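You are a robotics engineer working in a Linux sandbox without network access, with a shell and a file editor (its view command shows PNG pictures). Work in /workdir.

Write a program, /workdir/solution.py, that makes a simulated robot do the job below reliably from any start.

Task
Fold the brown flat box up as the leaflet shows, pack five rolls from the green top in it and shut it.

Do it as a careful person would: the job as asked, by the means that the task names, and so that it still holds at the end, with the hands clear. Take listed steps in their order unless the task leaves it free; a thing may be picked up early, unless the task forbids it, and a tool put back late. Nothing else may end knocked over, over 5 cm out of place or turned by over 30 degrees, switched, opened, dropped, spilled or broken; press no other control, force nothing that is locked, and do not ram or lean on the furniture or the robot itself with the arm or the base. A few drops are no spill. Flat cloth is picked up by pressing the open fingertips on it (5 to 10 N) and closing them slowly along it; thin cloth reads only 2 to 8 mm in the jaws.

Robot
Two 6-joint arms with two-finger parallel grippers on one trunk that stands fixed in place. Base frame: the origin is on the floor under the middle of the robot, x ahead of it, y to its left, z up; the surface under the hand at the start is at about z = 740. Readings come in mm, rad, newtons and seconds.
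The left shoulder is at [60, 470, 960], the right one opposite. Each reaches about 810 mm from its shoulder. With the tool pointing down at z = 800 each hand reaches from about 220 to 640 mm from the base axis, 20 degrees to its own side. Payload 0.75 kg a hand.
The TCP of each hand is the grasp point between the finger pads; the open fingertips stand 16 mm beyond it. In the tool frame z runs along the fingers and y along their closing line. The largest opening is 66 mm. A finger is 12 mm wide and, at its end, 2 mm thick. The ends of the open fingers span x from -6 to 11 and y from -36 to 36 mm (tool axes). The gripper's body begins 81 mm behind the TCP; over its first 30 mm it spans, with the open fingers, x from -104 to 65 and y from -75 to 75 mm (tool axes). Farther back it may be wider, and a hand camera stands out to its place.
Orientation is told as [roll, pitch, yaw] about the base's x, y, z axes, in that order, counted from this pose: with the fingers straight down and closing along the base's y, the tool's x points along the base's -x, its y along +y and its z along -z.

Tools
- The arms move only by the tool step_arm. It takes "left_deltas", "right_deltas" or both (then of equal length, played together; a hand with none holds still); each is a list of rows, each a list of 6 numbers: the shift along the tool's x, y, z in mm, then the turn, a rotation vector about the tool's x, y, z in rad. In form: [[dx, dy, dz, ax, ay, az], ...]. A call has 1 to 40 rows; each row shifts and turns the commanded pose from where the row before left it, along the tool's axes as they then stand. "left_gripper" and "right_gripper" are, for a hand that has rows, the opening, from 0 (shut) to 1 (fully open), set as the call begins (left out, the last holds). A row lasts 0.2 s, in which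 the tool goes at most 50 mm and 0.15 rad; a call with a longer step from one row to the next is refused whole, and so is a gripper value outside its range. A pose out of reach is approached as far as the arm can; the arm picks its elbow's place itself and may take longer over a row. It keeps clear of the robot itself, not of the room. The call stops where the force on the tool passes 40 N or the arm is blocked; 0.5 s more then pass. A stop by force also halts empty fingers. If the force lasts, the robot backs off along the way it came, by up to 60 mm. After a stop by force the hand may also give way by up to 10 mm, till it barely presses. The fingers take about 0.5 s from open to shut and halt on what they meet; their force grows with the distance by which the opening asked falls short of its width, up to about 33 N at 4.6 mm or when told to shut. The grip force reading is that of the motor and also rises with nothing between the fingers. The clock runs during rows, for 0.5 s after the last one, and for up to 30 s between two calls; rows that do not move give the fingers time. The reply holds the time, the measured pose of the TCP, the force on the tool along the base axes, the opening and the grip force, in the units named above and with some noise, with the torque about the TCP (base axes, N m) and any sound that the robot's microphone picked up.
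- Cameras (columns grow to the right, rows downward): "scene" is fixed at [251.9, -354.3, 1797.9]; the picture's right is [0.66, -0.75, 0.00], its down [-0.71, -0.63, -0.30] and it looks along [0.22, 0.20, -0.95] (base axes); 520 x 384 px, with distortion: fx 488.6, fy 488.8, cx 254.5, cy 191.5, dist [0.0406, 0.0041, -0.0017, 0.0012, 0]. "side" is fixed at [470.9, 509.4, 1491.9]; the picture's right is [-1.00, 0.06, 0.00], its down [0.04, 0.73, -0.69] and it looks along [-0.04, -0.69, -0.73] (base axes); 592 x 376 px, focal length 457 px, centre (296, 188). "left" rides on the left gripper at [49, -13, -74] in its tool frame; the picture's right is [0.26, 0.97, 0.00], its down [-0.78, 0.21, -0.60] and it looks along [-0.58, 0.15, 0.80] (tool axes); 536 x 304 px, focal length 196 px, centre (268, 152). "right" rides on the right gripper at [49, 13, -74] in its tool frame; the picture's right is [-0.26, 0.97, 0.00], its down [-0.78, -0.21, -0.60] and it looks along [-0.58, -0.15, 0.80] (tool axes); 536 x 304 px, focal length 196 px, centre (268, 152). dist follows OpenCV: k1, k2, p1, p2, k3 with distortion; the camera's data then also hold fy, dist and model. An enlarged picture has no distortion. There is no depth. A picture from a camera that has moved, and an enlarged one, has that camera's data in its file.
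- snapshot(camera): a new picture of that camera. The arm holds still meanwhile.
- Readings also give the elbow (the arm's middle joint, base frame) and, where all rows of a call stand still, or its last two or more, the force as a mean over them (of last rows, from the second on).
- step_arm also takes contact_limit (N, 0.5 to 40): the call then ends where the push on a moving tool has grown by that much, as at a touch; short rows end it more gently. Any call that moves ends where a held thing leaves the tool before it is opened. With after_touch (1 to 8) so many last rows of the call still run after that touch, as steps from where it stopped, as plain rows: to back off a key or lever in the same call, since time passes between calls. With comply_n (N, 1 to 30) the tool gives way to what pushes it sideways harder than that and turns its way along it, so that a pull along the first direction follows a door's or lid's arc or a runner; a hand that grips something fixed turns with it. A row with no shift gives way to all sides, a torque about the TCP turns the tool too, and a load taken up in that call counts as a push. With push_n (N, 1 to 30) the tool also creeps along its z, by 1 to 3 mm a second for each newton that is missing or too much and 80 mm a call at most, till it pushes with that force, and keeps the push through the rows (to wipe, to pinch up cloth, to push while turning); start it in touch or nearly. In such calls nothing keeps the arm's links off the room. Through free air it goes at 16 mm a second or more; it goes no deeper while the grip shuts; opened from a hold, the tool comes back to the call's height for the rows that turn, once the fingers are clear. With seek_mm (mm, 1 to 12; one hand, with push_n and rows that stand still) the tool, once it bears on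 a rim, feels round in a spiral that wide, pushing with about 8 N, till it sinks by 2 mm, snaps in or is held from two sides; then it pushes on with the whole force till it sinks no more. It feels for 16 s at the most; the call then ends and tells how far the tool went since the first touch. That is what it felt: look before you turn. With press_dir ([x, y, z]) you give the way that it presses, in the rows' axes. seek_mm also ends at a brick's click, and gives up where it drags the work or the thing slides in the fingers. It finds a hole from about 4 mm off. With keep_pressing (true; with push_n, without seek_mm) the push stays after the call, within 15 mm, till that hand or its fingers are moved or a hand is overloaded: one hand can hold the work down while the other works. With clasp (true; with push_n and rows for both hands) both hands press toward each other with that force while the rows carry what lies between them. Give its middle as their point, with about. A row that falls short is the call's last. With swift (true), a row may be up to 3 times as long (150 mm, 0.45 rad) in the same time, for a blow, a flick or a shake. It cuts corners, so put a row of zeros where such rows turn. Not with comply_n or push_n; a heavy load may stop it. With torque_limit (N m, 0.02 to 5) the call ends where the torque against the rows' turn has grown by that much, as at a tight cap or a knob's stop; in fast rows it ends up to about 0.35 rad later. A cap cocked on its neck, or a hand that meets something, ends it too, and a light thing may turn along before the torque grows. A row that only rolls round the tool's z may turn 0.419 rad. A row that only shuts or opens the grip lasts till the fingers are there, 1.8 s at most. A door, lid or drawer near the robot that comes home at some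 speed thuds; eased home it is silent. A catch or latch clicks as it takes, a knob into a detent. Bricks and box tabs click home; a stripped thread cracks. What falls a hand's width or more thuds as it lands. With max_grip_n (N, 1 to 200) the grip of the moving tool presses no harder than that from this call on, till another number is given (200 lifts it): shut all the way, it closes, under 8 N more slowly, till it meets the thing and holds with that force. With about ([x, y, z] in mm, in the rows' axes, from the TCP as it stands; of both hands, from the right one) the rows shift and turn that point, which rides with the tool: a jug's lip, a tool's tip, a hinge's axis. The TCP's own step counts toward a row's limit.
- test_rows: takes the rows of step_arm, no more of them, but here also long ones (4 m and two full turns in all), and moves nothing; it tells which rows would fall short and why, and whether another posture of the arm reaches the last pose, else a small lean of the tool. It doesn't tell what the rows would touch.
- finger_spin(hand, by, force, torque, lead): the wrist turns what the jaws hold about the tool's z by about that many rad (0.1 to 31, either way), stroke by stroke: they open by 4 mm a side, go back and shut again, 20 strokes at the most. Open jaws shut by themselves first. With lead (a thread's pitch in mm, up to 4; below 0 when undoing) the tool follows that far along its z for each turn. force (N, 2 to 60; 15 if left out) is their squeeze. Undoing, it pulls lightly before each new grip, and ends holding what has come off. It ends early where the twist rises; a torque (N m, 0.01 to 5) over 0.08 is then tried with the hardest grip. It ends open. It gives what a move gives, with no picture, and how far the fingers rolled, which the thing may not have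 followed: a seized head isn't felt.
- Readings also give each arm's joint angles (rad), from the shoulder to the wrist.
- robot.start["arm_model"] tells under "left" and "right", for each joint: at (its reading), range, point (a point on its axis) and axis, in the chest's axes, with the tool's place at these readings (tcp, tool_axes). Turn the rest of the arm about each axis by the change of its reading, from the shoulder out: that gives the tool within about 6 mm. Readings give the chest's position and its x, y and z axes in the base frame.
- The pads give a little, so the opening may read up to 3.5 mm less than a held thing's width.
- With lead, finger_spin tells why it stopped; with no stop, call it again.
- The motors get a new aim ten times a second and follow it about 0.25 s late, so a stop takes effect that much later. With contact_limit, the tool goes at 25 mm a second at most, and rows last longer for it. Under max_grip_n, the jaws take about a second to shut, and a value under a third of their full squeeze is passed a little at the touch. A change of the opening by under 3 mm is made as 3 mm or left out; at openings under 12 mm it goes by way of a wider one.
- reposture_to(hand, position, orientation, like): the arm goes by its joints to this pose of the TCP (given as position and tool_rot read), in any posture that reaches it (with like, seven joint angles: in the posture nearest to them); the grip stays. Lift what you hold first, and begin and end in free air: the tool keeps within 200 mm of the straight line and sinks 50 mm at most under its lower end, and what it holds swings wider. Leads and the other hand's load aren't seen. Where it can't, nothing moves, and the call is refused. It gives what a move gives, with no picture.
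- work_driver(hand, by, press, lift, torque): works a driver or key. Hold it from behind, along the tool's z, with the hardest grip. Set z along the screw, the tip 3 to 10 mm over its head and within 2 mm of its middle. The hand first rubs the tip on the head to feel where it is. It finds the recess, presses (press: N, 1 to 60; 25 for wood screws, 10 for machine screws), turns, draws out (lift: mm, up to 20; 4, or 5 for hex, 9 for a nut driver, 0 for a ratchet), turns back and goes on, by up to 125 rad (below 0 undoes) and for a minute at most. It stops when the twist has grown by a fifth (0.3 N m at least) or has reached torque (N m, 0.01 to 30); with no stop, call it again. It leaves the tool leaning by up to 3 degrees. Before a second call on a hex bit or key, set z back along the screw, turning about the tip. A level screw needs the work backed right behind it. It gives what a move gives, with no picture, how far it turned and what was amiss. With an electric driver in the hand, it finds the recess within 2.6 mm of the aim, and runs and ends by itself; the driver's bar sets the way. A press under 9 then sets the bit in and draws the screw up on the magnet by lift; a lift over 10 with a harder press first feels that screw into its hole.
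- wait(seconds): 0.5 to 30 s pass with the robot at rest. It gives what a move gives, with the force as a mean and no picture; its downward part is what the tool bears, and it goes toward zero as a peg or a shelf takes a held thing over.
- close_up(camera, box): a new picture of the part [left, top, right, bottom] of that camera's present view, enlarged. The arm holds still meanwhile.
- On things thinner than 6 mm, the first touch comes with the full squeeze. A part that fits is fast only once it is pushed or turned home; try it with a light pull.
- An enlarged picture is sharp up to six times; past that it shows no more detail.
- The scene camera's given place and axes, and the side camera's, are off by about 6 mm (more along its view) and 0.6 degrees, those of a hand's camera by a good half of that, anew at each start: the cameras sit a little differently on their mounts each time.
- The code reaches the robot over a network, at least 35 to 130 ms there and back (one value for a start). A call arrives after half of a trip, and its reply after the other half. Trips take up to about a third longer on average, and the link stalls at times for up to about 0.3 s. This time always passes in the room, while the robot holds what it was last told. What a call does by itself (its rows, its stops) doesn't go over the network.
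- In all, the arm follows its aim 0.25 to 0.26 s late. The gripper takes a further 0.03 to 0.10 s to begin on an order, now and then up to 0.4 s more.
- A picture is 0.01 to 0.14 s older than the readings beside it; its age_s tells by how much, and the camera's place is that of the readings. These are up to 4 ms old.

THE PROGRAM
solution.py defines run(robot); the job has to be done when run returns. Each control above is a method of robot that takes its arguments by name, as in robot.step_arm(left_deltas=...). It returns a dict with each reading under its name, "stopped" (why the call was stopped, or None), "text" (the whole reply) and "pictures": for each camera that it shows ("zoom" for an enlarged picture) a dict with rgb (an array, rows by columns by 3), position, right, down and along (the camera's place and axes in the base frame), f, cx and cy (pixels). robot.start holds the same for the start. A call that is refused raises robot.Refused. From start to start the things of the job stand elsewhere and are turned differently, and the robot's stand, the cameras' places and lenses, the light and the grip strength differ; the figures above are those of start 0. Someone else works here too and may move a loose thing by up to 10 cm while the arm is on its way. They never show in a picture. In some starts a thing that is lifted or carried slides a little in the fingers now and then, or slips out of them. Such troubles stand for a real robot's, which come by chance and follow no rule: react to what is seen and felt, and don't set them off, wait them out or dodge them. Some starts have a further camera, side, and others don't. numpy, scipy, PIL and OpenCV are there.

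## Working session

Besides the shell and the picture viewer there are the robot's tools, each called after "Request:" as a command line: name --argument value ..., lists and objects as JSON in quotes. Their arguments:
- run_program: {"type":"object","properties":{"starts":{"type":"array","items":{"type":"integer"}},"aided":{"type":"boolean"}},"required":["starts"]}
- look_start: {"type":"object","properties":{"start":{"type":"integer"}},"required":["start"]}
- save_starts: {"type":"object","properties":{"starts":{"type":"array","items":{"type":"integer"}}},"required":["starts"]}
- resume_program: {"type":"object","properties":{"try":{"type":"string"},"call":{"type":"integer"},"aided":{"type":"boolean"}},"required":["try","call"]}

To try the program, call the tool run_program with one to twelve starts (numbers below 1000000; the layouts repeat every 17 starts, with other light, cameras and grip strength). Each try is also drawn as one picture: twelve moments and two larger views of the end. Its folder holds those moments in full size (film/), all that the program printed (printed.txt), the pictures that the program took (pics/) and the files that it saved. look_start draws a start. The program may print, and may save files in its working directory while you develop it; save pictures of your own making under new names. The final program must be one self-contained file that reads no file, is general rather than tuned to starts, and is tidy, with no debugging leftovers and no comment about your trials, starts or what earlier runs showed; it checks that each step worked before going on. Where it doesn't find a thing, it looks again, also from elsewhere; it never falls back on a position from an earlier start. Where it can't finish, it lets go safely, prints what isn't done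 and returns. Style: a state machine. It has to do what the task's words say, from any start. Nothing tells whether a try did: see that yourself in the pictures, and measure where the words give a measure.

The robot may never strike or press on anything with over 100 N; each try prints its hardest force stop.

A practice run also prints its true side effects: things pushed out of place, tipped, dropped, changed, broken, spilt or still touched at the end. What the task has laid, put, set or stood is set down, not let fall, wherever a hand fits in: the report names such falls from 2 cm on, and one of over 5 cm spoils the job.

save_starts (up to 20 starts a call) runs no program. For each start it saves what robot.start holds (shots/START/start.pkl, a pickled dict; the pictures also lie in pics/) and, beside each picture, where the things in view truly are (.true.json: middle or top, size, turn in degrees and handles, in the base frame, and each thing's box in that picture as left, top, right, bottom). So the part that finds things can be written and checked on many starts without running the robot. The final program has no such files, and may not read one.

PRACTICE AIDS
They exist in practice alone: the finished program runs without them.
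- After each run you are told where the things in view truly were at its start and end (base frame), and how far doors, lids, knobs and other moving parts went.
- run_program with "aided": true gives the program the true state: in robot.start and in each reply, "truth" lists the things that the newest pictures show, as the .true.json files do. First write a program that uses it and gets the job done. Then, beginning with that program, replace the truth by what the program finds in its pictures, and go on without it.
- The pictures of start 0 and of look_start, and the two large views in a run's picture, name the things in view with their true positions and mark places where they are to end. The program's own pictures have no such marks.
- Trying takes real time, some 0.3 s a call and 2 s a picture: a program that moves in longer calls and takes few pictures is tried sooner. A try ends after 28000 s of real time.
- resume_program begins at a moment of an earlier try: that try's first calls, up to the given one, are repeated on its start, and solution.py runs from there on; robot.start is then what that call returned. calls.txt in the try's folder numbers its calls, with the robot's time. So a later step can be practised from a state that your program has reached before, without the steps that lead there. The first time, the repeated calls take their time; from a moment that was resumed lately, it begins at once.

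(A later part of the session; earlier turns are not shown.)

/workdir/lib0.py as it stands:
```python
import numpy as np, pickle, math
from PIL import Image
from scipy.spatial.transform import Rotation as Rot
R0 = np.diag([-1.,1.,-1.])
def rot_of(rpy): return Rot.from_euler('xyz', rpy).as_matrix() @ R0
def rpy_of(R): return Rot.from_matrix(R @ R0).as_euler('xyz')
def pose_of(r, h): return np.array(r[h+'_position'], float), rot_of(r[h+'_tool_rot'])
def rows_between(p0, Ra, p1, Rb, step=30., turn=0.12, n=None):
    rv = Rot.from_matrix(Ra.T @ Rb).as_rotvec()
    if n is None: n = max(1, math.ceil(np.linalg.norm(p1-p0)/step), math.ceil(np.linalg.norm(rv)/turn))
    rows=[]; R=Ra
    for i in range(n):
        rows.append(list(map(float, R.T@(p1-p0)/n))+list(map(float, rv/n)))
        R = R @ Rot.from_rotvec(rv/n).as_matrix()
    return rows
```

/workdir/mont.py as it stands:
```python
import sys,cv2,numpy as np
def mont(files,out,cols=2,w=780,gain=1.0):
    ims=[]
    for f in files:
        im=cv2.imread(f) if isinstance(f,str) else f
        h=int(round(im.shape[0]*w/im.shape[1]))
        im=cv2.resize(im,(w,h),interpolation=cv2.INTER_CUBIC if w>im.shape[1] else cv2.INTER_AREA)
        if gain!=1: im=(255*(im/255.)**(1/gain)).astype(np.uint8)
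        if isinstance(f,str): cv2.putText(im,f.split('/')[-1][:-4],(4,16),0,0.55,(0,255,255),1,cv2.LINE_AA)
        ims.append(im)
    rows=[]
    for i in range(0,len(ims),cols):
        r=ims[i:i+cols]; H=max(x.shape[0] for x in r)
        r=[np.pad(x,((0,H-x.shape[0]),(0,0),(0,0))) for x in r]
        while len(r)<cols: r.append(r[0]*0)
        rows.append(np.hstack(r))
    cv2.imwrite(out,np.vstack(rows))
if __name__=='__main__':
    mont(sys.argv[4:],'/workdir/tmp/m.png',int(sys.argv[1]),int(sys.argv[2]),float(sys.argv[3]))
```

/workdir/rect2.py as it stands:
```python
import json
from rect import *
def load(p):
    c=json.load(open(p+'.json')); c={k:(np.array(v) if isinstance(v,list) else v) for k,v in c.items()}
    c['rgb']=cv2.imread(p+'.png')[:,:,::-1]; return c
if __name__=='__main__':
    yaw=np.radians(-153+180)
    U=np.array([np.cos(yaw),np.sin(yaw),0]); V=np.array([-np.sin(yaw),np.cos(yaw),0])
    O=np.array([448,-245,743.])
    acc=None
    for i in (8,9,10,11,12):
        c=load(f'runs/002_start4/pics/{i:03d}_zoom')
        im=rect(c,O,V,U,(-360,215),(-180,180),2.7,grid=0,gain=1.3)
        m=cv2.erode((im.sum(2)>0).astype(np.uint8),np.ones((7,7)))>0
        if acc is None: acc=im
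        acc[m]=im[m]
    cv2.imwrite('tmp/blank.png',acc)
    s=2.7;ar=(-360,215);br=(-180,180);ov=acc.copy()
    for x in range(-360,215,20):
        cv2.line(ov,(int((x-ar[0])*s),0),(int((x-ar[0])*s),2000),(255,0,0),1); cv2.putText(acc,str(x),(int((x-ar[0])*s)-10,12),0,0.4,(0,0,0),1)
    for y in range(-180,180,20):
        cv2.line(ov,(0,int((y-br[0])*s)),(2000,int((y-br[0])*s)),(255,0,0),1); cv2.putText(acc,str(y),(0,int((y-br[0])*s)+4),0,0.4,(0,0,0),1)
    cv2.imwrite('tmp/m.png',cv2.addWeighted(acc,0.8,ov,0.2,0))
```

View /workdir/tmp/m.png

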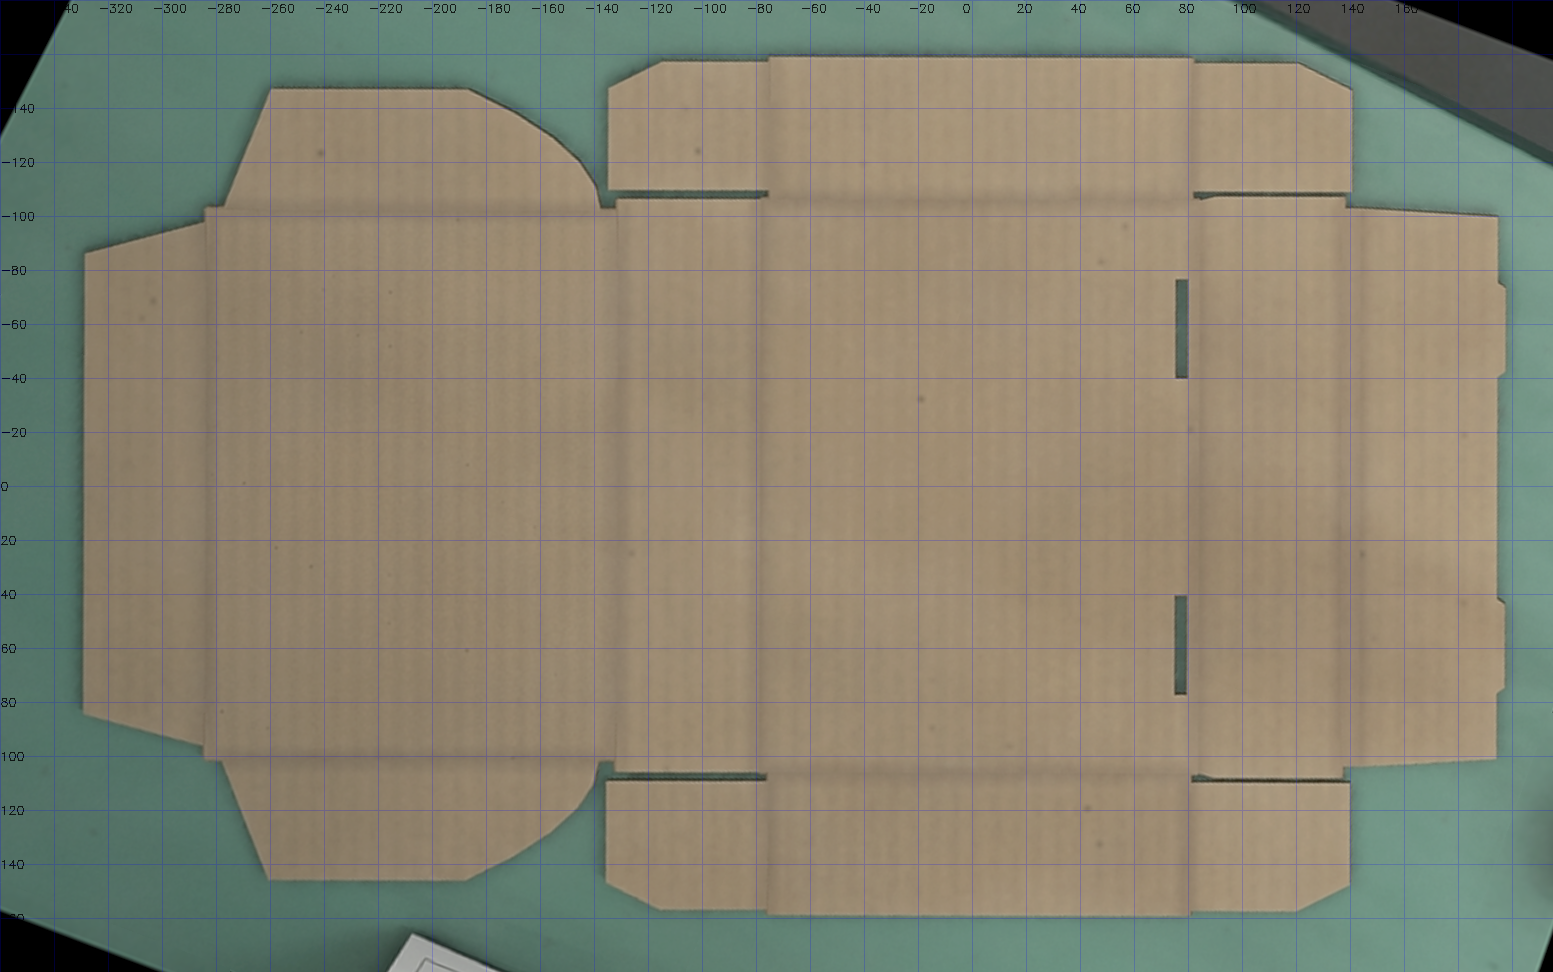

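```bash
mkdir -p /workdir/dev && cd /workdir && mv lib0.py rect.py rect2.py mont.py dev/ && cat > dev/geo.py <<'EOF'
import math
import time

import cv2
import numpy as np
from scipy.spatial.transform import Rotation

DOWN = np.diag([-1.0, 1.0, -1.0])
EX, EY, EZ = np.eye(3)
TABLE_Z = 740.0
CARD = 2.7


def vec(*xs):
    return np.array(xs, float)


def unit(v):
    return np.asarray(v, float) / np.linalg.norm(v)


def turn(rotvec):
    return cv2.Rodrigues(np.asarray(rotvec, float))[0]


def turn_deg(axis, degrees):
    return turn(unit(axis) * math.radians(degrees))


def rotvec_of(rot):
    return Rotation.from_matrix(rot).as_rotvec()


def frame(rot=None, pos=None):
    t = np.eye(4)
    if rot is not None:
        t[:3, :3] = rot
    if pos is not None:
        t[:3, 3] = pos
    return t


def inverse(t):
    return frame(t[:3, :3].T, -t[:3, :3].T @ t[:3, 3])


def apply(t, points):
    return np.asarray(points, float) @ t[:3, :3].T + t[:3, 3]


def about(point, rot):
    point = np.asarray(point, float)
    return frame(rot, point - rot @ point)


def shift(*xyz):
    return frame(pos=vec(*xyz))


def flat_frame(x, y, yaw, z=TABLE_Z):
    return frame(turn(EZ * yaw), vec(x, y, z))


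def yaw_of(t):
    return math.atan2(t[1, 0], t[0, 0])


# ---- box
def mirrored(half):
    return half + [(-u, v) for u, v in reversed(half)]


def make_panels():
    panels = {
        "base": (None, (0, 0), (1, 0), mirrored([(106.5, -81.6), (106.5, 81.6)])),
        "front": ("base", (0, 81.6), (1, 0), mirrored([(107.3, 81.6), (107.3, 134.5)])),
        "rim": ("front", (0, 134.5), (1, 0), mirrored([(103.2, 134.5), (103.2, 141.5)])),
        "inner": ("rim", (0, 141.5), (1, 0), mirrored([(103.0, 141.5), (100.3, 190.8)])),
        "back": ("base", (0, -81.6), (-1, 0), mirrored([(106.2, -134.4), (106.2, -81.6)])),
        "lid": ("back", (0, -134.4), (-1, 0), mirrored([(102.2, -287.0), (102.2, -134.4)])),
        "tuck": ("lid", (0, -287.0), (-1, 0), mirrored([(85.3, -331.3), (97.0, -287.0)])),
    }
    for s, side in ((1, "far"), (-1, "near")):
        def outline(points):
            return [(s * u, v) for u, v in points][::s]
        panels[side + " side"] = ("base", (s * 106.5, 0), (0, -s),
                                  outline([(106.5, -78.2), (158.7, -78.2), (158.7, 78.2), (106.5, 78.2)]))
        for e, end in ((1, "front"), (-1, "back")):
            ear = [(109.0, 78.2), (156.7, 78.2), (156.7, 117.5), (146.7, 137.0), (109.0, 137.0)]
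            panels[f"{side} {end} ear"] = (side + " side", (0, e * 78.2), (e, 0),
                                           outline([(u, e * v) for u, v in ear][::e]))
        panels[side + " wing"] = ("lid", (s * 102.2, 0), (0, -s),
                                  outline([(102.2, -279.0), (146.0, -262.5), (146.0, -189.5), (137.3, -172.0),
                                           (128.4, -158.5), (119.5, -148.7), (110.6, -142.6), (102.2, -140.5)]))
    return panels


PANELS = make_panels()


def panel_frames(angles):
    frames = {}
    for name, (parent, point, axis, _) in PANELS.items():
        if parent is None:
            frames[name] = shift(0, 0, CARD / 2)
        else:
            frames[name] = frames[parent] @ about(vec(*point, 0), turn_deg(vec(*axis, 0), angles.get(name, 0.0)))
    return frames


# ---- arm
UPPER, FORE, HAND, CROOK = 305.9, 300.0, 199.7, 0.1974
SHOULDER = {"left": vec(60, 470, 960), "right": vec(60, -470, 960)}
Q_LOW = vec(-3.054, -1.815, 0.035, -3.054, -1.833, -3.054)
Q_HIGH = vec(3.054, 1.222, 3.107, 3.054, 2.199, 3.054)


def arm_frames(hand, q):
    """Frames of the six links; the last is the TCP."""
    s = 1.0 if hand == "right" else -1.0
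    t1 = frame(turn(EZ * s * q[0]), SHOULDER[hand])
    t2 = t1 @ frame(turn(EY * q[1]))
    t3 = t2 @ shift(UPPER * math.sin(CROOK), 0, UPPER * math.cos(CROOK)) @ frame(turn(EY * q[2]))
    t4 = t3 @ shift(0, 0, FORE) @ frame(turn(EZ * s * q[3]))
    t5 = t4 @ frame(turn(EY * q[4]))
    t6 = t5 @ frame(turn(EZ * s * q[5])) @ shift(0, 0, HAND)
    return t1, t2, t3, t4, t5, t6


def joints_for(hand, tool, near=None):
    s = 1.0 if hand == "right" else -1.0
    w = tool[:3, 3] - HAND * tool[:3, 2] - SHOULDER[hand]
    d = np.linalg.norm(w)
    if d > UPPER + FORE - 0.5 or d < 60:
        return None
    azimuth = math.atan2(w[1], w[0])
    lean = math.atan2(math.hypot(w[0], w[1]), w[2]) - math.acos((UPPER ** 2 + d * d - FORE ** 2) / (2 * UPPER * d))
    bend = math.pi - math.acos((UPPER ** 2 + FORE ** 2 - d * d) / (2 * UPPER * FORE))
    r = (turn(EZ * azimuth) @ turn(EY * (lean + bend))).T @ tool[:3, :3]
    pitch = math.acos(np.clip(r[2, 2], -1, 1))
    options = []
    for k in (1, -1):
        roll = math.atan2(k * r[1, 2], k * r[0, 2])
        spin = math.atan2(k * r[2, 1], -k * r[2, 0])
        options.append(vec(s * azimuth, lean - CROOK, bend + CROOK, s * roll, k * pitch, s * spin))
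    if near is None:
        return options[0]
    return min(options, key=lambda q: np.abs(q - near)[3:].sum())
EOF
cd dev; python3 -c "
from geo import *
import pickle
for s in (0,11):
  d=pickle.load(open(f'../shots/{s}/start.pkl','rb'))
  for h in ('left','right'):
    q=np.delete(d['arm_model'][h]['at'],2)
    T=arm_frames(h,q)[-1]
    R=Rotation.from_euler('xyz',d[h+'_tool_rot']).as_matrix()@DOWN
    print(T[:3,3]-d[h+'_position'], rotvec_of(T[:3,:3]@R.T), joints_for(h,frame(R,d[h+'_position']))-q)
log=pickle.load(open('../runs/003_start15/log.pkl','rb'))
for n,r,d in log[::2]:
    h='right';q=np.delete(d[h+'_joint angles'],2)
    T=arm_frames(h,q)[-1]
    R=Rotation.from_euler('xyz',d[h+'_tool_rot']).as_matrix()@DOWN
    print(T[:3,3]-d[h+'_position'], rotvec_of(T[:3,:3]@R.T), joints_for(h,frame(R,d[h+'_position']))-q)
for n,p in PANELS.items():
    P=np.array(p[3],np.float32); print(n,cv2.contourArea(P,True))
"
```

```text
[ 0.31999036 -0.44426698 -0.22708842] [0.0005511  0.00060226 0.00013963] [ 2.46920097e-04 -2.47749443e-03  2.63683863e-03 -2.42932648e-04
 -9.39089301e-04  7.96881564e-05]
[ 0.11196433  0.43007767 -0.00296329] [0.00033718 0.00075354 0.00134848] [-6.12723962e-05 -1.52371360e-03  2.15151595e-03 -7.90688051e-04
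 -8.39237853e-04  1.37867698e-03]
[ 0.31348868 -0.04305535 -0.05181332] [-8.77818636e-06  1.19113367e-04 -1.78171036e-03] [-5.01372349e-04 -9.69815130e-04  1.05070677e-03  8.73406502e-05
 -1.93245782e-04  1.25971944e-03]
[0.34300408 0.09630562 0.03298969] [-0.00085324  0.00078433  0.00127968] [-0.00046276 -0.0017863   0.00224599  0.00069153 -0.00139682  0.0007824 ]
[ 0.85292873 -0.34505644  0.45912616] [ 0.00022327 -0.00398786 -0.00235337] [ 1.16918249e-03  8.27135257e-05  1.45713289e-03 -2.91926177e-04
  1.22339022e-03  2.69504383e-03]
[ 0.89875379 -0.22308158  0.51461742] [-0.00013546 -0.00172209 -0.00063949] [ 1.29547512e-03 -8.62620239e-04  3.41106188e-03  1.46072970e-03
  8.24602885e-05 -1.12370534e-03]
[ 0.34792686 -0.06098214 -0.70100315] [-0.00092748  0.00088818  0.00023077] [ 0.00054271 -0.00177323  0.00077826  0.00090563 -0.0003839  -0.00031374]
[ 0.34680153 -0.06203089 -0.6429725 ] [-0.00113598  0.00125036 -0.00025539] [ 0.00044454 -0.00135497  0.00051087  0.00081801  0.00025894 -0.00077747]
base 34761.599349975586
front 11352.3406503296
rim 1444.7999572753906
inner 10022.690770874033
back 11214.718705444364
lid 31191.440316162072
tuck 8075.887909851037
far side 8164.079204101581
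far front ear 2707.259966125479
far back ear 2707.259966125479
far wing 4963.255338592513
near side 8164.079204101581
near front ear 2707.259966125479
near back ear 2707.259966125479
near wing 4963.255338592513
```

```bash
cd /workdir/dev; cat > util.py <<'EOF'
import json,glob,pickle
from geo import *
def truth_box(things):
    th={t['name']:t for t in things if t['name'].startswith('brown')}
    b=th.get('brown flat box')
    if b is None: return None
    yaw=np.radians(b['yaw']+180)
    return flat_frame(b['centre'][0],b['centre'][1],yaw)
def start_truth(s):
    th=[]
    for f in sorted(glob.glob(f'/workdir/shots/{s}/pics/*.true.json')): th+=json.load(open(f))['things']
    rolls=sorted({tuple(t['centre']) for t in th if t['name']=='roll'})
    return truth_box(th),np.array(rolls)
def start(s): return pickle.load(open(f'/workdir/shots/{s}/start.pkl','rb'))
def load(p):
    c=json.load(open(p+'.json')); c={k:(np.array(v) if isinstance(v,list) else v) for k,v in c.items()}
    c['rgb']=np.ascontiguousarray(cv2.imread(p+'.png')[:,:,::-1]); return c
EOF
python3 - <<'EOF'
from util import *
def proj(c,P):
    d=P-c['position']; z=d@c['along']
    return np.stack([c['cx']+c['f']*(d@c['right'])/z, c['cy']+c['f']*(d@c['down'])/z],-1),z
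for s in range(17):
    d=start(s);B,rolls=start_truth(s)
    out=f'{s:2d} '
    for cam in ('scene','right','side'):
        c=d['pictures'][cam]; im=c['rgb'].astype(float)
        def med(P):
            uv,z=proj(c,P); ok=(z>0)&(uv[:,0]>0)&(uv[:,1]>0)&(uv[:,0]<im.shape[1]-1)&(uv[:,1]<im.shape[0]-1)
            px=im[uv[ok,1].astype(int),uv[ok,0].astype(int)]
            if len(px)<3: return '   --   '
            px=px[px.sum(1)>=np.percentile(px.sum(1),50)]
            m=np.median(px,0); return f'{m[1]:3.0f} {np.log(m[0]/m[1]):+.2f} {np.log(m[2]/m[1]):+.2f}'
        g=np.array([(u,v,3) for u in range(-90,91,15) for v in range(-280,170,15)],float)
        gr=np.array([r+[40*np.cos(a),40*np.sin(a),-10] for r in rolls for a in np.arange(0,6.28,.4)])
        wh=np.array([r+[20*np.cos(a),20*np.sin(a),10] for r in rolls for a in np.arange(0,6.28,.4)])
        out+=f'| b {med(apply(B,g))} g {med(gr)} '+(f'w {med(wh)} ' if cam!='side' else '')
    print(out)
EOF
```

```text
 0 | b 154 +0.16 -0.31 g 162 -0.27 -0.15 w 255 +0.00 +0.00 | b 167 +0.19 -0.28 g 172 -0.24 -0.15 w 167 +0.04 -0.09 | b 154 +0.18 -0.29 g 164 -0.27 -0.14 
 1 | b 130 +0.22 -0.31 g 164 -0.18 -0.14 w 140 -0.10 -0.17 | b 145 +0.19 -0.31 g 206 -0.10 -0.05 w 245 +0.02 -0.05 | b 137 +0.23 -0.34 g 158 -0.25 -0.20 
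 2 | b 132 +0.19 -0.30 g 157 -0.27 -0.14 w 162 -0.04 -0.02 | b 147 +0.17 -0.32 g 159 -0.22 -0.17 w 142 -0.22 -0.16 | b 128 +0.11 -0.26 g 134 -0.32 -0.11 
 3 | b 170 +0.16 -0.28 g 184 -0.27 -0.16 w 248 -0.00 -0.03 | b 176 +0.14 -0.24 g 178 -0.27 -0.11 w 170 -0.27 -0.11 | b 140 +0.20 -0.31 g 146 -0.27 -0.19 
 4 | b 118 +0.15 -0.25 g 137 -0.30 -0.12 w 240 -0.01 +0.02 | b 149 +0.17 -0.24 g 183 -0.06 -0.09 w 230 +0.03 -0.02 | b 128 +0.14 -0.24 g 130 -0.30 -0.11 
 5 | b 142 +0.16 -0.29 g 148 -0.30 -0.13 w 244 -0.02 +0.01 | b 148 +0.11 -0.26 g 158 -0.36 -0.10 w 130 -0.31 -0.12 | b 126 +0.14 -0.25 g 146 -0.33 -0.10 
 6 | b 110 +0.25 -0.33 g 125 -0.26 -0.18 w 170 +0.05 -0.05 | b 121 +0.25 -0.34 g 128 -0.23 -0.18 w 206 +0.05 -0.03 | b 118 +0.20 -0.32 g 133 -0.19 -0.12 
 7 | b 162 +0.19 -0.29 g 170 -0.22 -0.15 w 219 +0.01 -0.02 | b 161 +0.17 -0.27 g 168 -0.29 -0.14 w 150 -0.25 -0.16 | b 156 +0.19 -0.27 g 157 -0.26 -0.14 
 8 | b 143 +0.16 -0.25 g 166 -0.29 -0.11 w 172 -0.08 -0.02 | b 158 +0.16 -0.25 g 180 -0.28 -0.12 w 178 -0.19 -0.09 | b 138 +0.18 -0.25 g 141 -0.29 -0.12 
 9 | b 130 +0.23 -0.32 g 131 -0.22 -0.17 w 231 +0.05 -0.01 | b 153 +0.18 -0.29 g 158 -0.30 -0.16 w 204 -0.09 -0.08 | b 106 +0.16 -0.28 g 114 -0.32 -0.16 
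10 | b 127 +0.18 -0.30 g 120 -0.12 -0.16 w 178 -0.01 +0.01 | b 130 +0.20 -0.31 g 136 -0.26 -0.18 w 181 +0.06 -0.02 | b 134 +0.16 -0.32 g 140 -0.26 -0.20 
11 | b 117 +0.19 -0.31 g 122 -0.29 -0.20 w 205 +0.02 -0.01 | b 142 +0.18 -0.29 g 153 -0.29 -0.16 w 176 +0.01 -0.04 | b 121 +0.18 -0.28 g 126 -0.32 -0.15 
12 | b 148 +0.16 -0.27 g 148 -0.27 -0.12 w 244 +0.02 +0.00 | b 180 +0.12 -0.22 g 182 -0.33 -0.12 w 187 -0.33 -0.13 | b 160 +0.18 -0.29 g 160 -0.26 -0.15 
13 | b 120 +0.15 -0.31 g 129 -0.28 -0.15 w 216 -0.01 +0.01 | b 152 +0.17 -0.31 g 164 -0.25 -0.16 w 154 -0.27 -0.17 | b 138 +0.20 -0.31 g 150 -0.22 -0.16 
14 | b 113 +0.20 -0.25 g 118 -0.26 -0.10 w 203 +0.01 +0.06 | b 125 +0.17 -0.25 g 136 -0.31 -0.13 w 116 -0.31 -0.13 | b 131 +0.19 -0.27 g 136 -0.32 -0.15 
15 | b 120 +0.22 -0.32 g 134 -0.22 -0.17 w 176 +0.01 -0.04 | b 143 +0.17 -0.29 g 146 -0.29 -0.14 w 155 -0.29 -0.14 | b 120 +0.22 -0.31 g  88 -0.08 -0.09 
16 | b 116 +0.30 -0.41 g 130 -0.17 -0.26 w 165 +0.14 -0.11 | b 129 +0.23 -0.35 g 132 -0.25 -0.21 w 142 -0.22 -0.21 | b 137 +0.25 -0.36 g 147 -0.25 -0.23 
```

```bash
cd /workdir/dev; cat > vis.py <<'EOF'
from geo import *


class View:
    """One picture with its camera."""

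    def __init__(self, picture):
        self.rgb = np.ascontiguousarray(picture["rgb"])
        right, down = unit(picture["right"]), np.asarray(picture["down"], float)
        down = unit(down - right * (down @ right))
        self.pose = frame(np.column_stack([right, down, np.cross(right, down)]), picture["position"])
        self.f = vec(picture["f"], picture.get("fy", picture["f"]))
        self.centre = vec(picture["cx"], picture["cy"]) - 0.5
        self.dist = np.asarray(picture.get("dist", np.zeros(5)), float)
        self.size = self.rgb.shape[1::-1]
        smooth = cv2.GaussianBlur(self.rgb.astype(np.float32), (0, 0), 0.8) + 4.0
        self.light = smooth[..., 1]
        self.red = np.log(smooth[..., 0] / smooth[..., 1])
        self.blue = np.log(smooth[..., 2] / smooth[..., 1])

    def pixels(self, points):
        """Pixel places of points given in the camera's frame."""
        xy = points[..., :2] / np.maximum(points[..., 2:], 1.0)
        if self.dist.any():
            k1, k2, p1, p2, k3 = self.dist[:5]
            x, y = np.clip(xy[..., 0], -3, 3), np.clip(xy[..., 1], -3, 3)
            r2 = x * x + y * y
            g = 1 + r2 * (k1 + r2 * (k2 + r2 * k3))
            xy = np.stack([x * g + 2 * p1 * x * y + p2 * (r2 + 2 * x * x),
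                           y * g + p1 * (r2 + 2 * y * y) + 2 * p2 * x * y], -1)
        return xy * self.f + self.centre

    def project(self, points):
        return self.pixels(apply(inverse(self.pose), points))

    def on_plane(self, pixels, z):
        k = np.array([[self.f[0], 0, self.centre[0]], [0, self.f[1], self.centre[1]], [0, 0, 1]])
        xy = cv2.undistortPoints(np.asarray(pixels, float).reshape(-1, 1, 2), k, self.dist).reshape(-1, 2)
        rays = np.column_stack([xy, np.ones(len(xy))]) @ self.pose[:3, :3].T
        return self.pose[:3, 3] + rays * ((z - self.pose[2, 3]) / rays[:, 2:])

    def inside(self, pixels, margin=1.0):
        return ((pixels > margin) & (pixels < vec(*self.size) - 1 - margin)).all(-1)

    def sample(self, layer, pixels):
        p = np.asarray(pixels, np.float32)
        shape = p.shape[:-1]
        p = p.reshape(shape[0], -1, 2)
        return cv2.remap(layer, p[..., 0], p[..., 1], cv2.INTER_LINEAR, borderMode=cv2.BORDER_REPLICATE).reshape(shape)


def make_rim_points(spacing=4.0):
    """Points along each panel's edges, with the edge's direction."""
    rims = {}
    for name, (_, _, _, outline) in PANELS.items():
        corners = np.array(outline, float)
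        points, ways = [], []
        for a, b in zip(corners, np.roll(corners, -1, 0)):
            length = np.linalg.norm(b - a)
            for t in (np.arange(int(length / spacing)) + 0.5) / max(1, int(length / spacing)):
                p = a + t * (b - a)
                if name == "inner" and p[1] > 190 and 38 < abs(p[0]) < 78:
                    continue
                points.append([*p, 0.0])
                ways.append([*(b - a) / length, 0.0])
        rims[name] = np.array(points), np.array(ways)
    return rims


RIMS = make_rim_points()


def panel_corners(name, placed):
    corners = np.array(PANELS[name][3], float)
    return [apply(placed, np.column_stack([corners, np.full(len(corners), z)])) for z in (-CARD / 2, CARD / 2)]


def clipped(polygon, nearest=8.0):
    out = []
    for a, b in zip(polygon, np.roll(polygon, -1, 0)):
        if a[2] >= nearest:
            out.append(a)
        if (a[2] >= nearest) != (b[2] >= nearest):
            out.append(a + (b - a) * (nearest - a[2]) / (b[2] - a[2]))
    return np.array(out).reshape(-1, 3)


def box_mask(view, box_in_camera, angles):
    mask = np.zeros(view.size[::-1], np.uint8)
    for name, placed in panel_frames(angles).items():
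        corners = np.vstack([clipped(c) for c in panel_corners(name, box_in_camera @ placed)])
        if len(corners) >= 3:
            hull = cv2.convexHull((np.clip(view.pixels(corners), -8000, 8000) * 8).astype(np.int32))
            cv2.fillConvexPoly(mask, hull, 1, shift=3)
    return mask


def outline_matches(view, box_in_camera, angles, reach_mm):
    """Where the card meets the green top near the model's outline: (panel, point on it, pixel, normal, px per mm)."""
    mask = box_mask(view, box_in_camera, angles)
    found = []
    for name, placed in panel_frames(angles).items():
        t = box_in_camera @ placed
        points, ways = RIMS[name]
        mid = apply(t, points)
        keep = (mid[:, 2] > 25) & view.inside(view.pixels(mid), 3)
        if not keep.any():
            continue
        points, ways, mid = points[keep], ways[keep], mid[keep]
        along = view.pixels(apply(t, points + ways)) - view.pixels(mid)
        normal = np.column_stack([along[:, 1], -along[:, 0]]) / np.maximum(np.linalg.norm(along, axis=1), 1e-6)[:, None]
        scale = view.f[0] / mid[:, 2]
        for sign in (1, -1):
            n = sign * normal
            rise = ((view.pixels(apply(t, points + EZ)) - view.pixels(mid)) * n).sum(1)
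            edge = points + np.outer(np.sign(rise), EZ) * CARD / 2
            at = view.pixels(apply(t, edge))
            probes = at[:, None] + n[:, None] * (1.5 + np.outer(scale, [0.5, 2.0, 4.0]))[..., None]
            free = np.flatnonzero(view.sample(mask, probes).max(1) == 0)
            if not len(free):
                continue
            half = np.maximum(reach_mm * scale[free], 2.0) + 3.0
            steps = np.outer(half, np.linspace(-1, 1, 49))
            line = at[free, None] + n[free, None] * steps[..., None]
            red, blue = view.sample(view.red, line), view.sample(view.blue, line)
            seen = view.inside(line, 0)
            gap = np.clip(np.round(2.6 / (half / 24)), 1, 14).astype(int)
            for k, i in enumerate(free):
                g, r = gap[k], red[k]
                drop = r[:-2 * g] - r[2 * g:]
                good = (drop > 0.27) & (r[:-2 * g] > 0.06) & (r[2 * g:] < -0.1) & (blue[k, :-2 * g] < -0.17)
                good &= seen[k, :-2 * g] & seen[k, 2 * g:]
                if not good.any():
                    continue
                j = int(np.argmax(np.where(good, drop - 0.15 * np.abs(np.arange(len(drop)) + g - 24) / 24, -9)))
                part = np.clip((r[j:j + 2 * g + 1] - r[j + 2 * g]) / drop[j], 0, 1)
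                offset = steps[k, j] + (part.sum() - 0.5) * half[k] / 24
                found.append((name, edge[i], at[i] + n[i] * offset, n[i], scale[i]))
    return found


def nudge(x):
    return frame(turn(x[3:6]), x[:3])


def solve_robust(residuals, x, sigma, centre=None, scale=1.0, rounds=4):
    """Gauss-Newton with Cauchy weights and a Gaussian prior; returns the estimate, its covariance and the residuals."""
    centre = np.zeros(len(x)) if centre is None else centre
    prior = np.diag(1 / sigma ** 2)
    for _ in range(rounds):
        r = residuals(x)
        jac = np.column_stack([(residuals(x + 1e-3 * s * e) - r) / (1e-3 * s) for s, e in zip(sigma, np.eye(len(x)))])
        w = 1 / (1 + (r / scale) ** 2) / scale ** 2
        info = jac.T @ (jac * w[:, None]) + prior
        x = x - np.linalg.solve(info, jac.T @ (w * r) + prior @ (x - centre))
    return x, np.linalg.inv(info), residuals(x)


def match_residuals(view, matches):
    names = sorted({m[0] for m in matches})
    groups = [(n, np.array([i for i, m in enumerate(matches) if m[0] == n])) for n in names]
    points, pixels, normals, scales = (np.array([m[k] for m in matches]) for k in (1, 2, 3, 4))
    unit_px = np.maximum(scales, 1.5)

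    def residuals(box_in_camera, frames):
        placed = np.empty_like(points)
        for name, rows in groups:
            placed[rows] = apply(box_in_camera @ frames[name], points[rows])
        return ((view.pixels(placed) - pixels) * normals).sum(1) / unit_px
    return residuals


def fit_camera(view, box, angles, reaches=(14, 8, 4, 2, 2), sig=(10, 0.06)):
    """Camera pose (base frame) that makes the box's outline fit."""
    x = np.zeros(6)
    sigma = vec(*[sig[0]] * 3, *[sig[1]] * 3)
    frames = panel_frames(angles)
    for reach in reaches:
        m = outline_matches(view, inverse(view.pose @ nudge(x)) @ box, angles, reach)
        if len(m) < 10:
            return None
        res = match_residuals(view, m)
        x, cov, r = solve_robust(lambda y: res(inverse(view.pose @ nudge(y)) @ box, frames), x, sigma, scale=reach / 4)
    return view.pose @ nudge(x), cov, r, m


def draw(view, box_in_camera, angles, matches=(), k=2):
    im = cv2.resize(view.rgb[:, :, ::-1], None, fx=k, fy=k, interpolation=cv2.INTER_CUBIC)
    for name, placed in panel_frames(angles).items():
        for z in (CARD / 2,):
            p = apply(box_in_camera @ placed, RIMS[name][0] + EZ * z)
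            for u in (view.pixels(p[p[:, 2] > 10]) + 0.5) * k - 0.5:
                if np.abs(u).max() < 5000:
                    cv2.circle(im, (int(u[0] * 8), int(u[1] * 8)), 6, (255, 0, 0), -1, cv2.LINE_AA, 3)
    for m in matches:
        u = (m[2] + 0.5) * k - 0.5
        cv2.circle(im, (int(u[0] * 8), int(u[1] * 8)), 7, (0, 0, 255), -1, cv2.LINE_AA, 3)
    return im
EOF
python3 - <<'EOF'
from util import *; from vis import *; from mont import mont
ims=[]
for s in range(17):
    d=start(s);B,rolls=start_truth(s)
    out=f'{s:2d} '
    for cam in ('scene','right'):
        v=View(d['pictures'][cam]); t=time.time()
        f=fit_camera(v,B,{},reaches=(20,12,8,4,2,2),sig=(5,0.012) if cam=='scene' else (12,0.07))
        if f is None: continue
        T,cov,r,m=f
        D=T@inverse(v.pose)
        P=B[:3,3] if cam=='scene' else np.array(d['right_position'])
        out+=f'| {cam} n{len(m)} {np.median(abs(r)):.2f} d{np.round(apply(D,P)-P,1)} r{np.round(np.degrees(rotvec_of(D[:3,:3])),1)} {time.time()-t:.1f}s'
        if s in(1,16): ims.append(draw(v,inverse(T)@B,{},m))
    print(out)
mont(ims,'../tmp/m.png',2,780)
EOF
```

```text
 0 | scene n288 0.07 d[ 1.1 -4.4 -3.8] r[-0.5  0.   0.4] 0.1s| right n273 0.06 d[ 4.1 -3.3 -2.2] r[-1.9 -0.3  1.2] 0.1s
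 1 | scene n319 0.04 d[-16.7   7.  -15.8] r[ 0.4  0.7 -0.1] 0.1s| right n216 0.05 d[ 2.   0.3 -1.2] r[-3.6  1.1  2.7] 0.1s
 2 | scene n305 0.06 d[21.8  0.4 -1.9] r[ 0.  -0.7 -0.1] 0.1s| right n219 0.04 d[ 1.6 -5.   0.7] r[-2.2  1.8  0.5] 0.1s
 3 | scene n271 0.05 d[  3.    7.5 -10.9] r[ 0.4 -0.  -0.2] 0.1s| right n228 0.04 d[ 2.8 -4.3 -6.6] r[ 0.5  1.1 -4.4] 0.1s
 4 | scene n327 0.04 d[ 4.4 -3.  -9.6] r[-0.1  0.1  0.1] 0.1s| right n251 0.04 d[ 2.3 -4.3 -2.4] r[-1.7  2.1  0.8] 0.1s
 5 | scene n330 0.05 d[-1.3  8.  -7.8] r[ 0.3  0.3 -0.2] 0.1s| right n226 0.05 d[ 3.2 -1.2 -3.1] r[-1.6  0.4  2.7] 0.1s
 6 | scene n278 0.04 d[-0.5 19.9 -9.6] r[0.8 0.1 0.6] 0.1s| right n180 0.03 d[ 4.7  4.9 -6.7] r[-2.6 -2.6  1. ] 0.1s
 7 | scene n247 0.03 d[ 9.6  6.5 -9.7] r[ 0.3 -0.5 -0.3] 0.1s| right n214 0.05 d[ 4.6 -0.7  0.2] r[-4.7 -3.4 -0.3] 0.1s
 8 | scene n260 0.05 d[ 12.3 -10.1 -14. ] r[-0.6 -0.6 -0.3] 0.1s| right n219 0.04 d[-1.6  1.6 -3.3] r[ 1.3  2.6 -0.9] 0.1s
 9 | scene n323 0.05 d[ -6.3  -3.8 -19.1] r[-0.1  0.4 -0.1] 0.1s| right n186 0.04 d[2.  5.5 0.1] r[-0.  -1.  -1.6] 0.1s
10 | scene n318 0.06 d[ -5.    4.4 -15.3] r[-0.3  0.5  0.5] 0.1s| right n241 0.06 d[ 5.6 -9.3 -4.8] r[-2.1  1.   0.5] 0.1s
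11 | scene n285 0.06 d[-12.7  -1.3 -13.8] r[0.2 0.4 0.6] 0.1s| right n224 0.07 d[ 0.2 -0.8 -1.8] r[-1.3  1.5  3.8] 0.1s
12 | scene n258 0.04 d[  0.7   6.7 -16.9] r[ 0.2  0.2 -0.5] 0.1s| right n163 0.02 d[0.2 5.7 2.1] r[ 1.3 -1.7  0. ] 0.1s
13 | scene n281 0.04 d[  1.8  -7.1 -12.6] r[-0.1  0.3 -0.7] 0.1s| right n222 0.05 d[ 9.6  0.2 -5. ] r[-3.5 -1.5 -1.5] 0.1s
14 | scene n273 0.04 d[12.7 -5.8 -3.4] r[-0.4 -0.6  0.6] 0.1s| right n253 0.04 d[ 4.4 -2.4 -8.9] r[-3.1 -2.1  1.5] 0.1s
15 | scene n313 0.05 d[-3.8 12.6  8.6] r[ 0.4  0.1 -0.4] 0.1s| right n256 0.05 d[ 6.   6.7 -6.4] r[-0.4 -3.3  1.4] 0.1s
16 | scene n288 0.06 d[ 17.5   1.2 -20.1] r[ 0.1 -0.1 -0.6] 0.1s| right n302 0.04 d[ 0.7  2.5 -5.8] r[ 1.2 -1.8 -0.5] 0.1s
```

View /workdir/tmp/m.png

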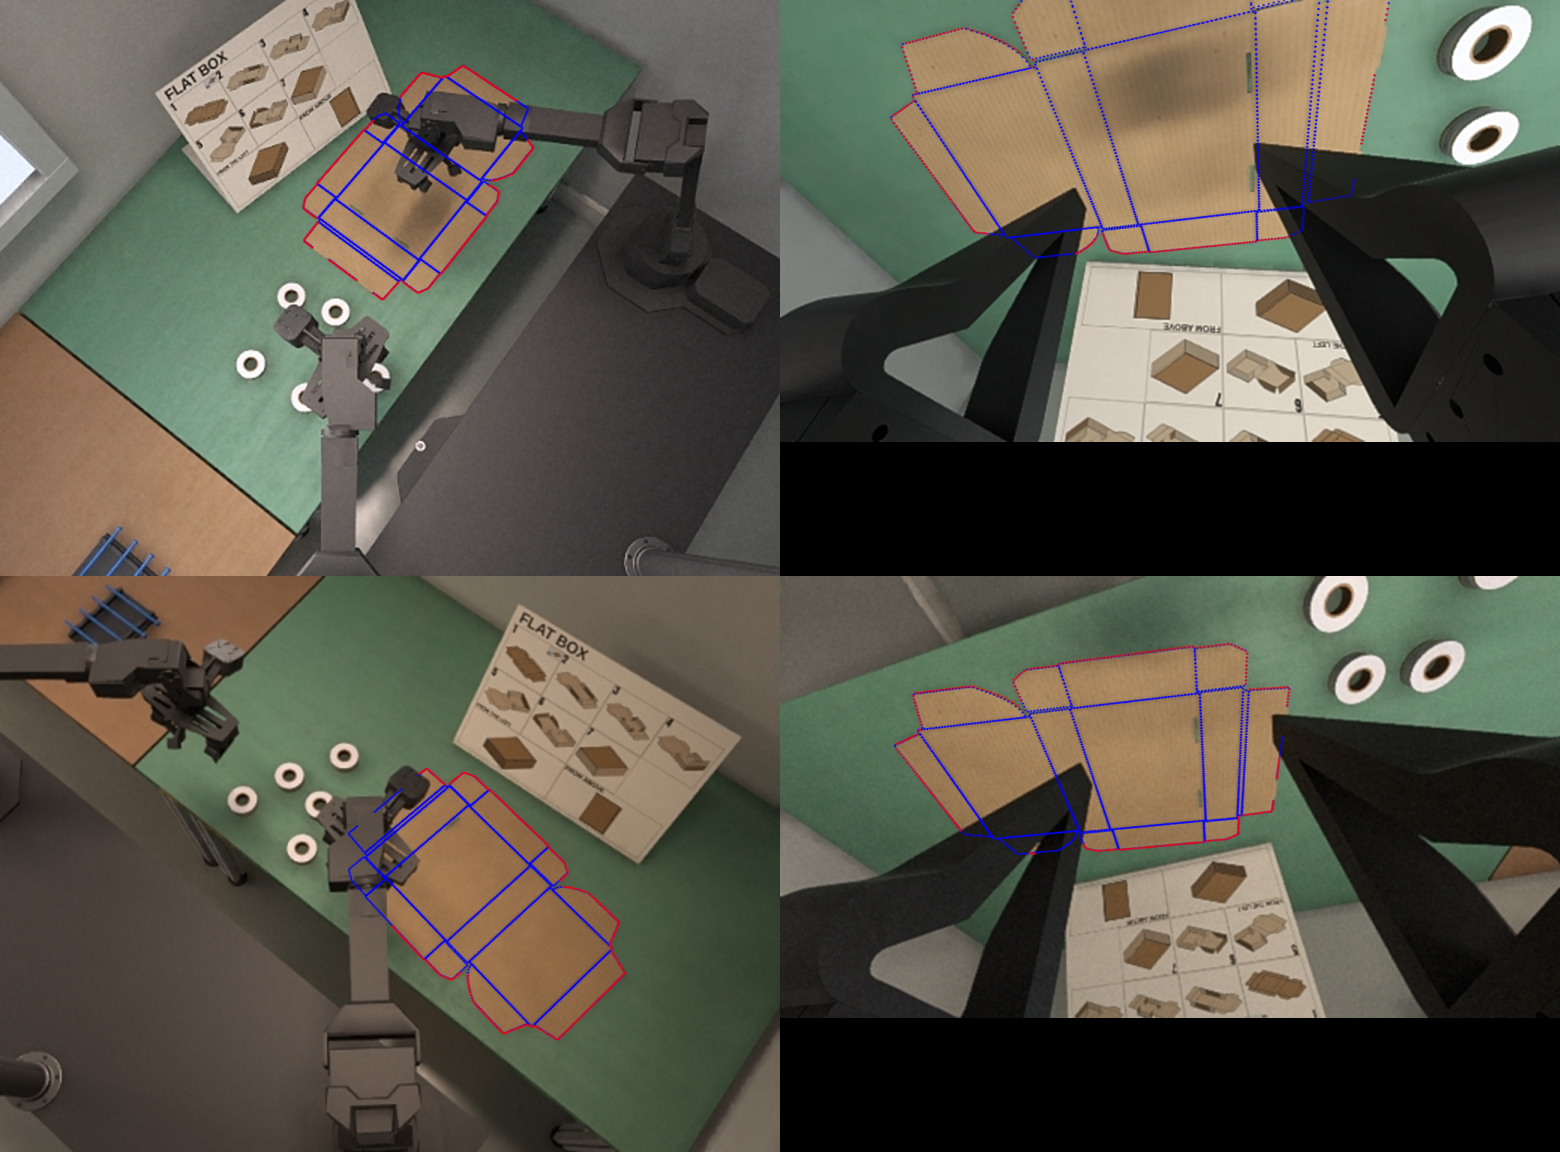

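```bash
cd /workdir/dev; python3 - <<'EOF'
import re
s=open('geo.py').read()
s=s.replace("(106.5, -78.2), (158.7, -78.2), (158.7, 78.2), (106.5, 78.2)","(106.5, -79.0), (159.7, -79.0), (159.7, 79.0), (106.5, 79.0)")
s=s.replace("[(109.0, 78.2), (156.7, 78.2), (156.7, 117.5), (146.7, 137.0), (109.0, 137.0)]","[(109.7, 78.2), (157.7, 78.2), (157.7, 118.2), (147.7, 137.9), (109.7, 137.9)]")
s=s.replace("(107.3, 81.6), (107.3, 134.5)","(108.0, 81.6), (108.0, 134.5)").replace("(103.2, 134.5), (103.2, 141.5)","(103.8, 134.5), (103.8, 141.5)")
s=s.replace("(103.0, 141.5), (100.3, 190.8)","(103.6, 141.5), (100.9, 192.0)").replace("(106.2, -134.4), (106.2, -81.6)","(106.6, -134.4), (106.6, -81.6)")
s=s.replace("(102.2, -287.0), (102.2, -134.4)","(102.6, -288.4), (102.6, -134.4)").replace("(0, -287.0)","(0, -288.2)").replace("(85.3, -331.3), (97.0, -287.0)","(85.8, -333.3), (97.6, -288.2)")
s=s.replace("""(102.2, -279.0), (146.0, -262.5), (146.0, -189.5), (137.3, -172.0),
                                           (128.4, -158.5), (119.5, -148.7), (110.6, -142.6), (102.2, -140.5)""","""(102.2, -280.9), (146.9, -264.1), (146.9, -190.6), (138.1, -173.0),
                                           (129.2, -159.5), (120.2, -149.6), (111.3, -143.5), (102.2, -141.3)""")
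open('geo.py','w').write(s)
EOF
cat > rob0.py <<'EOF'
from vis import *
import pickle


def pose_read(reading, hand):
    return frame(Rotation.from_euler("xyz", reading[hand + "_tool_rot"]).as_matrix() @ DOWN, reading[hand + "_position"])


def between(a, b, t):
    return frame(a[:3, :3] @ turn(t * rotvec_of(a[:3, :3].T @ b[:3, :3])), a[:3, 3] + t * (b[:3, 3] - a[:3, 3]))


def spaced(poses, step, twist):
    out = []
    for a, b in zip(poses, poses[1:]):
        d = inverse(a) @ b
        n = max(1, math.ceil(np.linalg.norm(d[:3, 3]) / step - 1e-6), math.ceil(np.linalg.norm(rotvec_of(d[:3, :3])) / twist - 1e-6))
        out += [between(a, b, (i + 1) / n) for i in range(n)]
    return out


def row_of(a, b):
    d = inverse(a) @ b
    return [float(x) for x in (*d[:3, 3], *rotvec_of(d[:3, :3]))]


def tool_at(pos, z, y):
    z = unit(z)
    y = unit(np.asarray(y, float) - z * (np.asarray(y, float) @ z))
    return frame(np.column_stack([np.cross(y, z), y, z]), pos)
EOF
cat > build.py <<'EOF'
import sys,re
out=[]
for f in sys.argv[1:]:
    s=open('/workdir/dev/'+f+'.py').read()
    s=re.sub(r'^from \w+ import \*\n','',s,flags=re.M)
    out.append(s.strip('\n')+'\n')
open('/workdir/solution.py','w').write('\n\n'.join(out))
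EOF
cat > e1.py <<'EOF'
from rob0 import *
def run(robot):
    cmd={h:pose_read(robot.start,h) for h in ('left','right')}
    log=[]
    def go(h,T,g=None):
        ps=spaced([cmd[h],T],40,0.13)+[T]*2
        while ps:
            part,ps=ps[:40],ps[40:]
            rows=[row_of(a,b) for a,b in zip([cmd[h]]+part,part)]
            kw={h+'_deltas':rows}
            if g is not None: kw[h+'_gripper']=g
            r=robot.step_arm(**kw); cmd[h]=part[-1]
        return r
    rng=np.random.default_rng(1)
    b=[t for t in robot.start['truth'] if t['name']=='brown flat box'][0]
    B=flat_frame(*b['centre'][:2],np.radians(b['yaw']+180))
    go('left',frame(DOWN,[300,400,1050]))
    for h,N in (('right',36),('left',12)):
        n=0
        if h=='left': go('right',frame(DOWN,[200,-520,1080]))
        while n<N:
            p=apply(B,[rng.uniform(-150,110),rng.uniform(-250,200),rng.uniform(70,170)])
            yaw=rng.uniform(-60,150) if h=='right' else rng.uniform(-150,30)
            R=turn(np.append(rng.uniform(-0.65,0.65,2),0))@turn_deg(EZ,yaw)@DOWN
            T=frame(R,p)
            if not 280<p[0]<540: continue
            if apply(T,[-104,0,-100])[0]>640 or apply(T,[0,0,-200])[0]>600: continue
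            q=joints_for(h,T)
            if q is None or (q<Q_LOW+0.2).any() or (q>Q_HIGH-0.2).any() or q[2]<0.5 or q[4]<0.4: continue
            look=apply(inverse(B)@T,[49-.58*200,0,-74+160])
            if abs(look[0])>190 or not -340<look[1]<220: continue
            n+=1
            r=go(h,T)
            s=robot.snapshot(camera=h)
            pm=pose_read(r,h)
            print(h,n,r['stopped'],np.round(pm[:3,3]-p,1),np.round(np.degrees(rotvec_of(pm[:3,:3]@R.T)),1),r[h+'_mean force'])
            log.append((h,T,r,s))
    print(s.keys(), s['text'])
    pickle.dump(log,open('log.pkl','wb'))
EOF
python3 build.py geo vis rob0 e1
```

```text
(no output)
```

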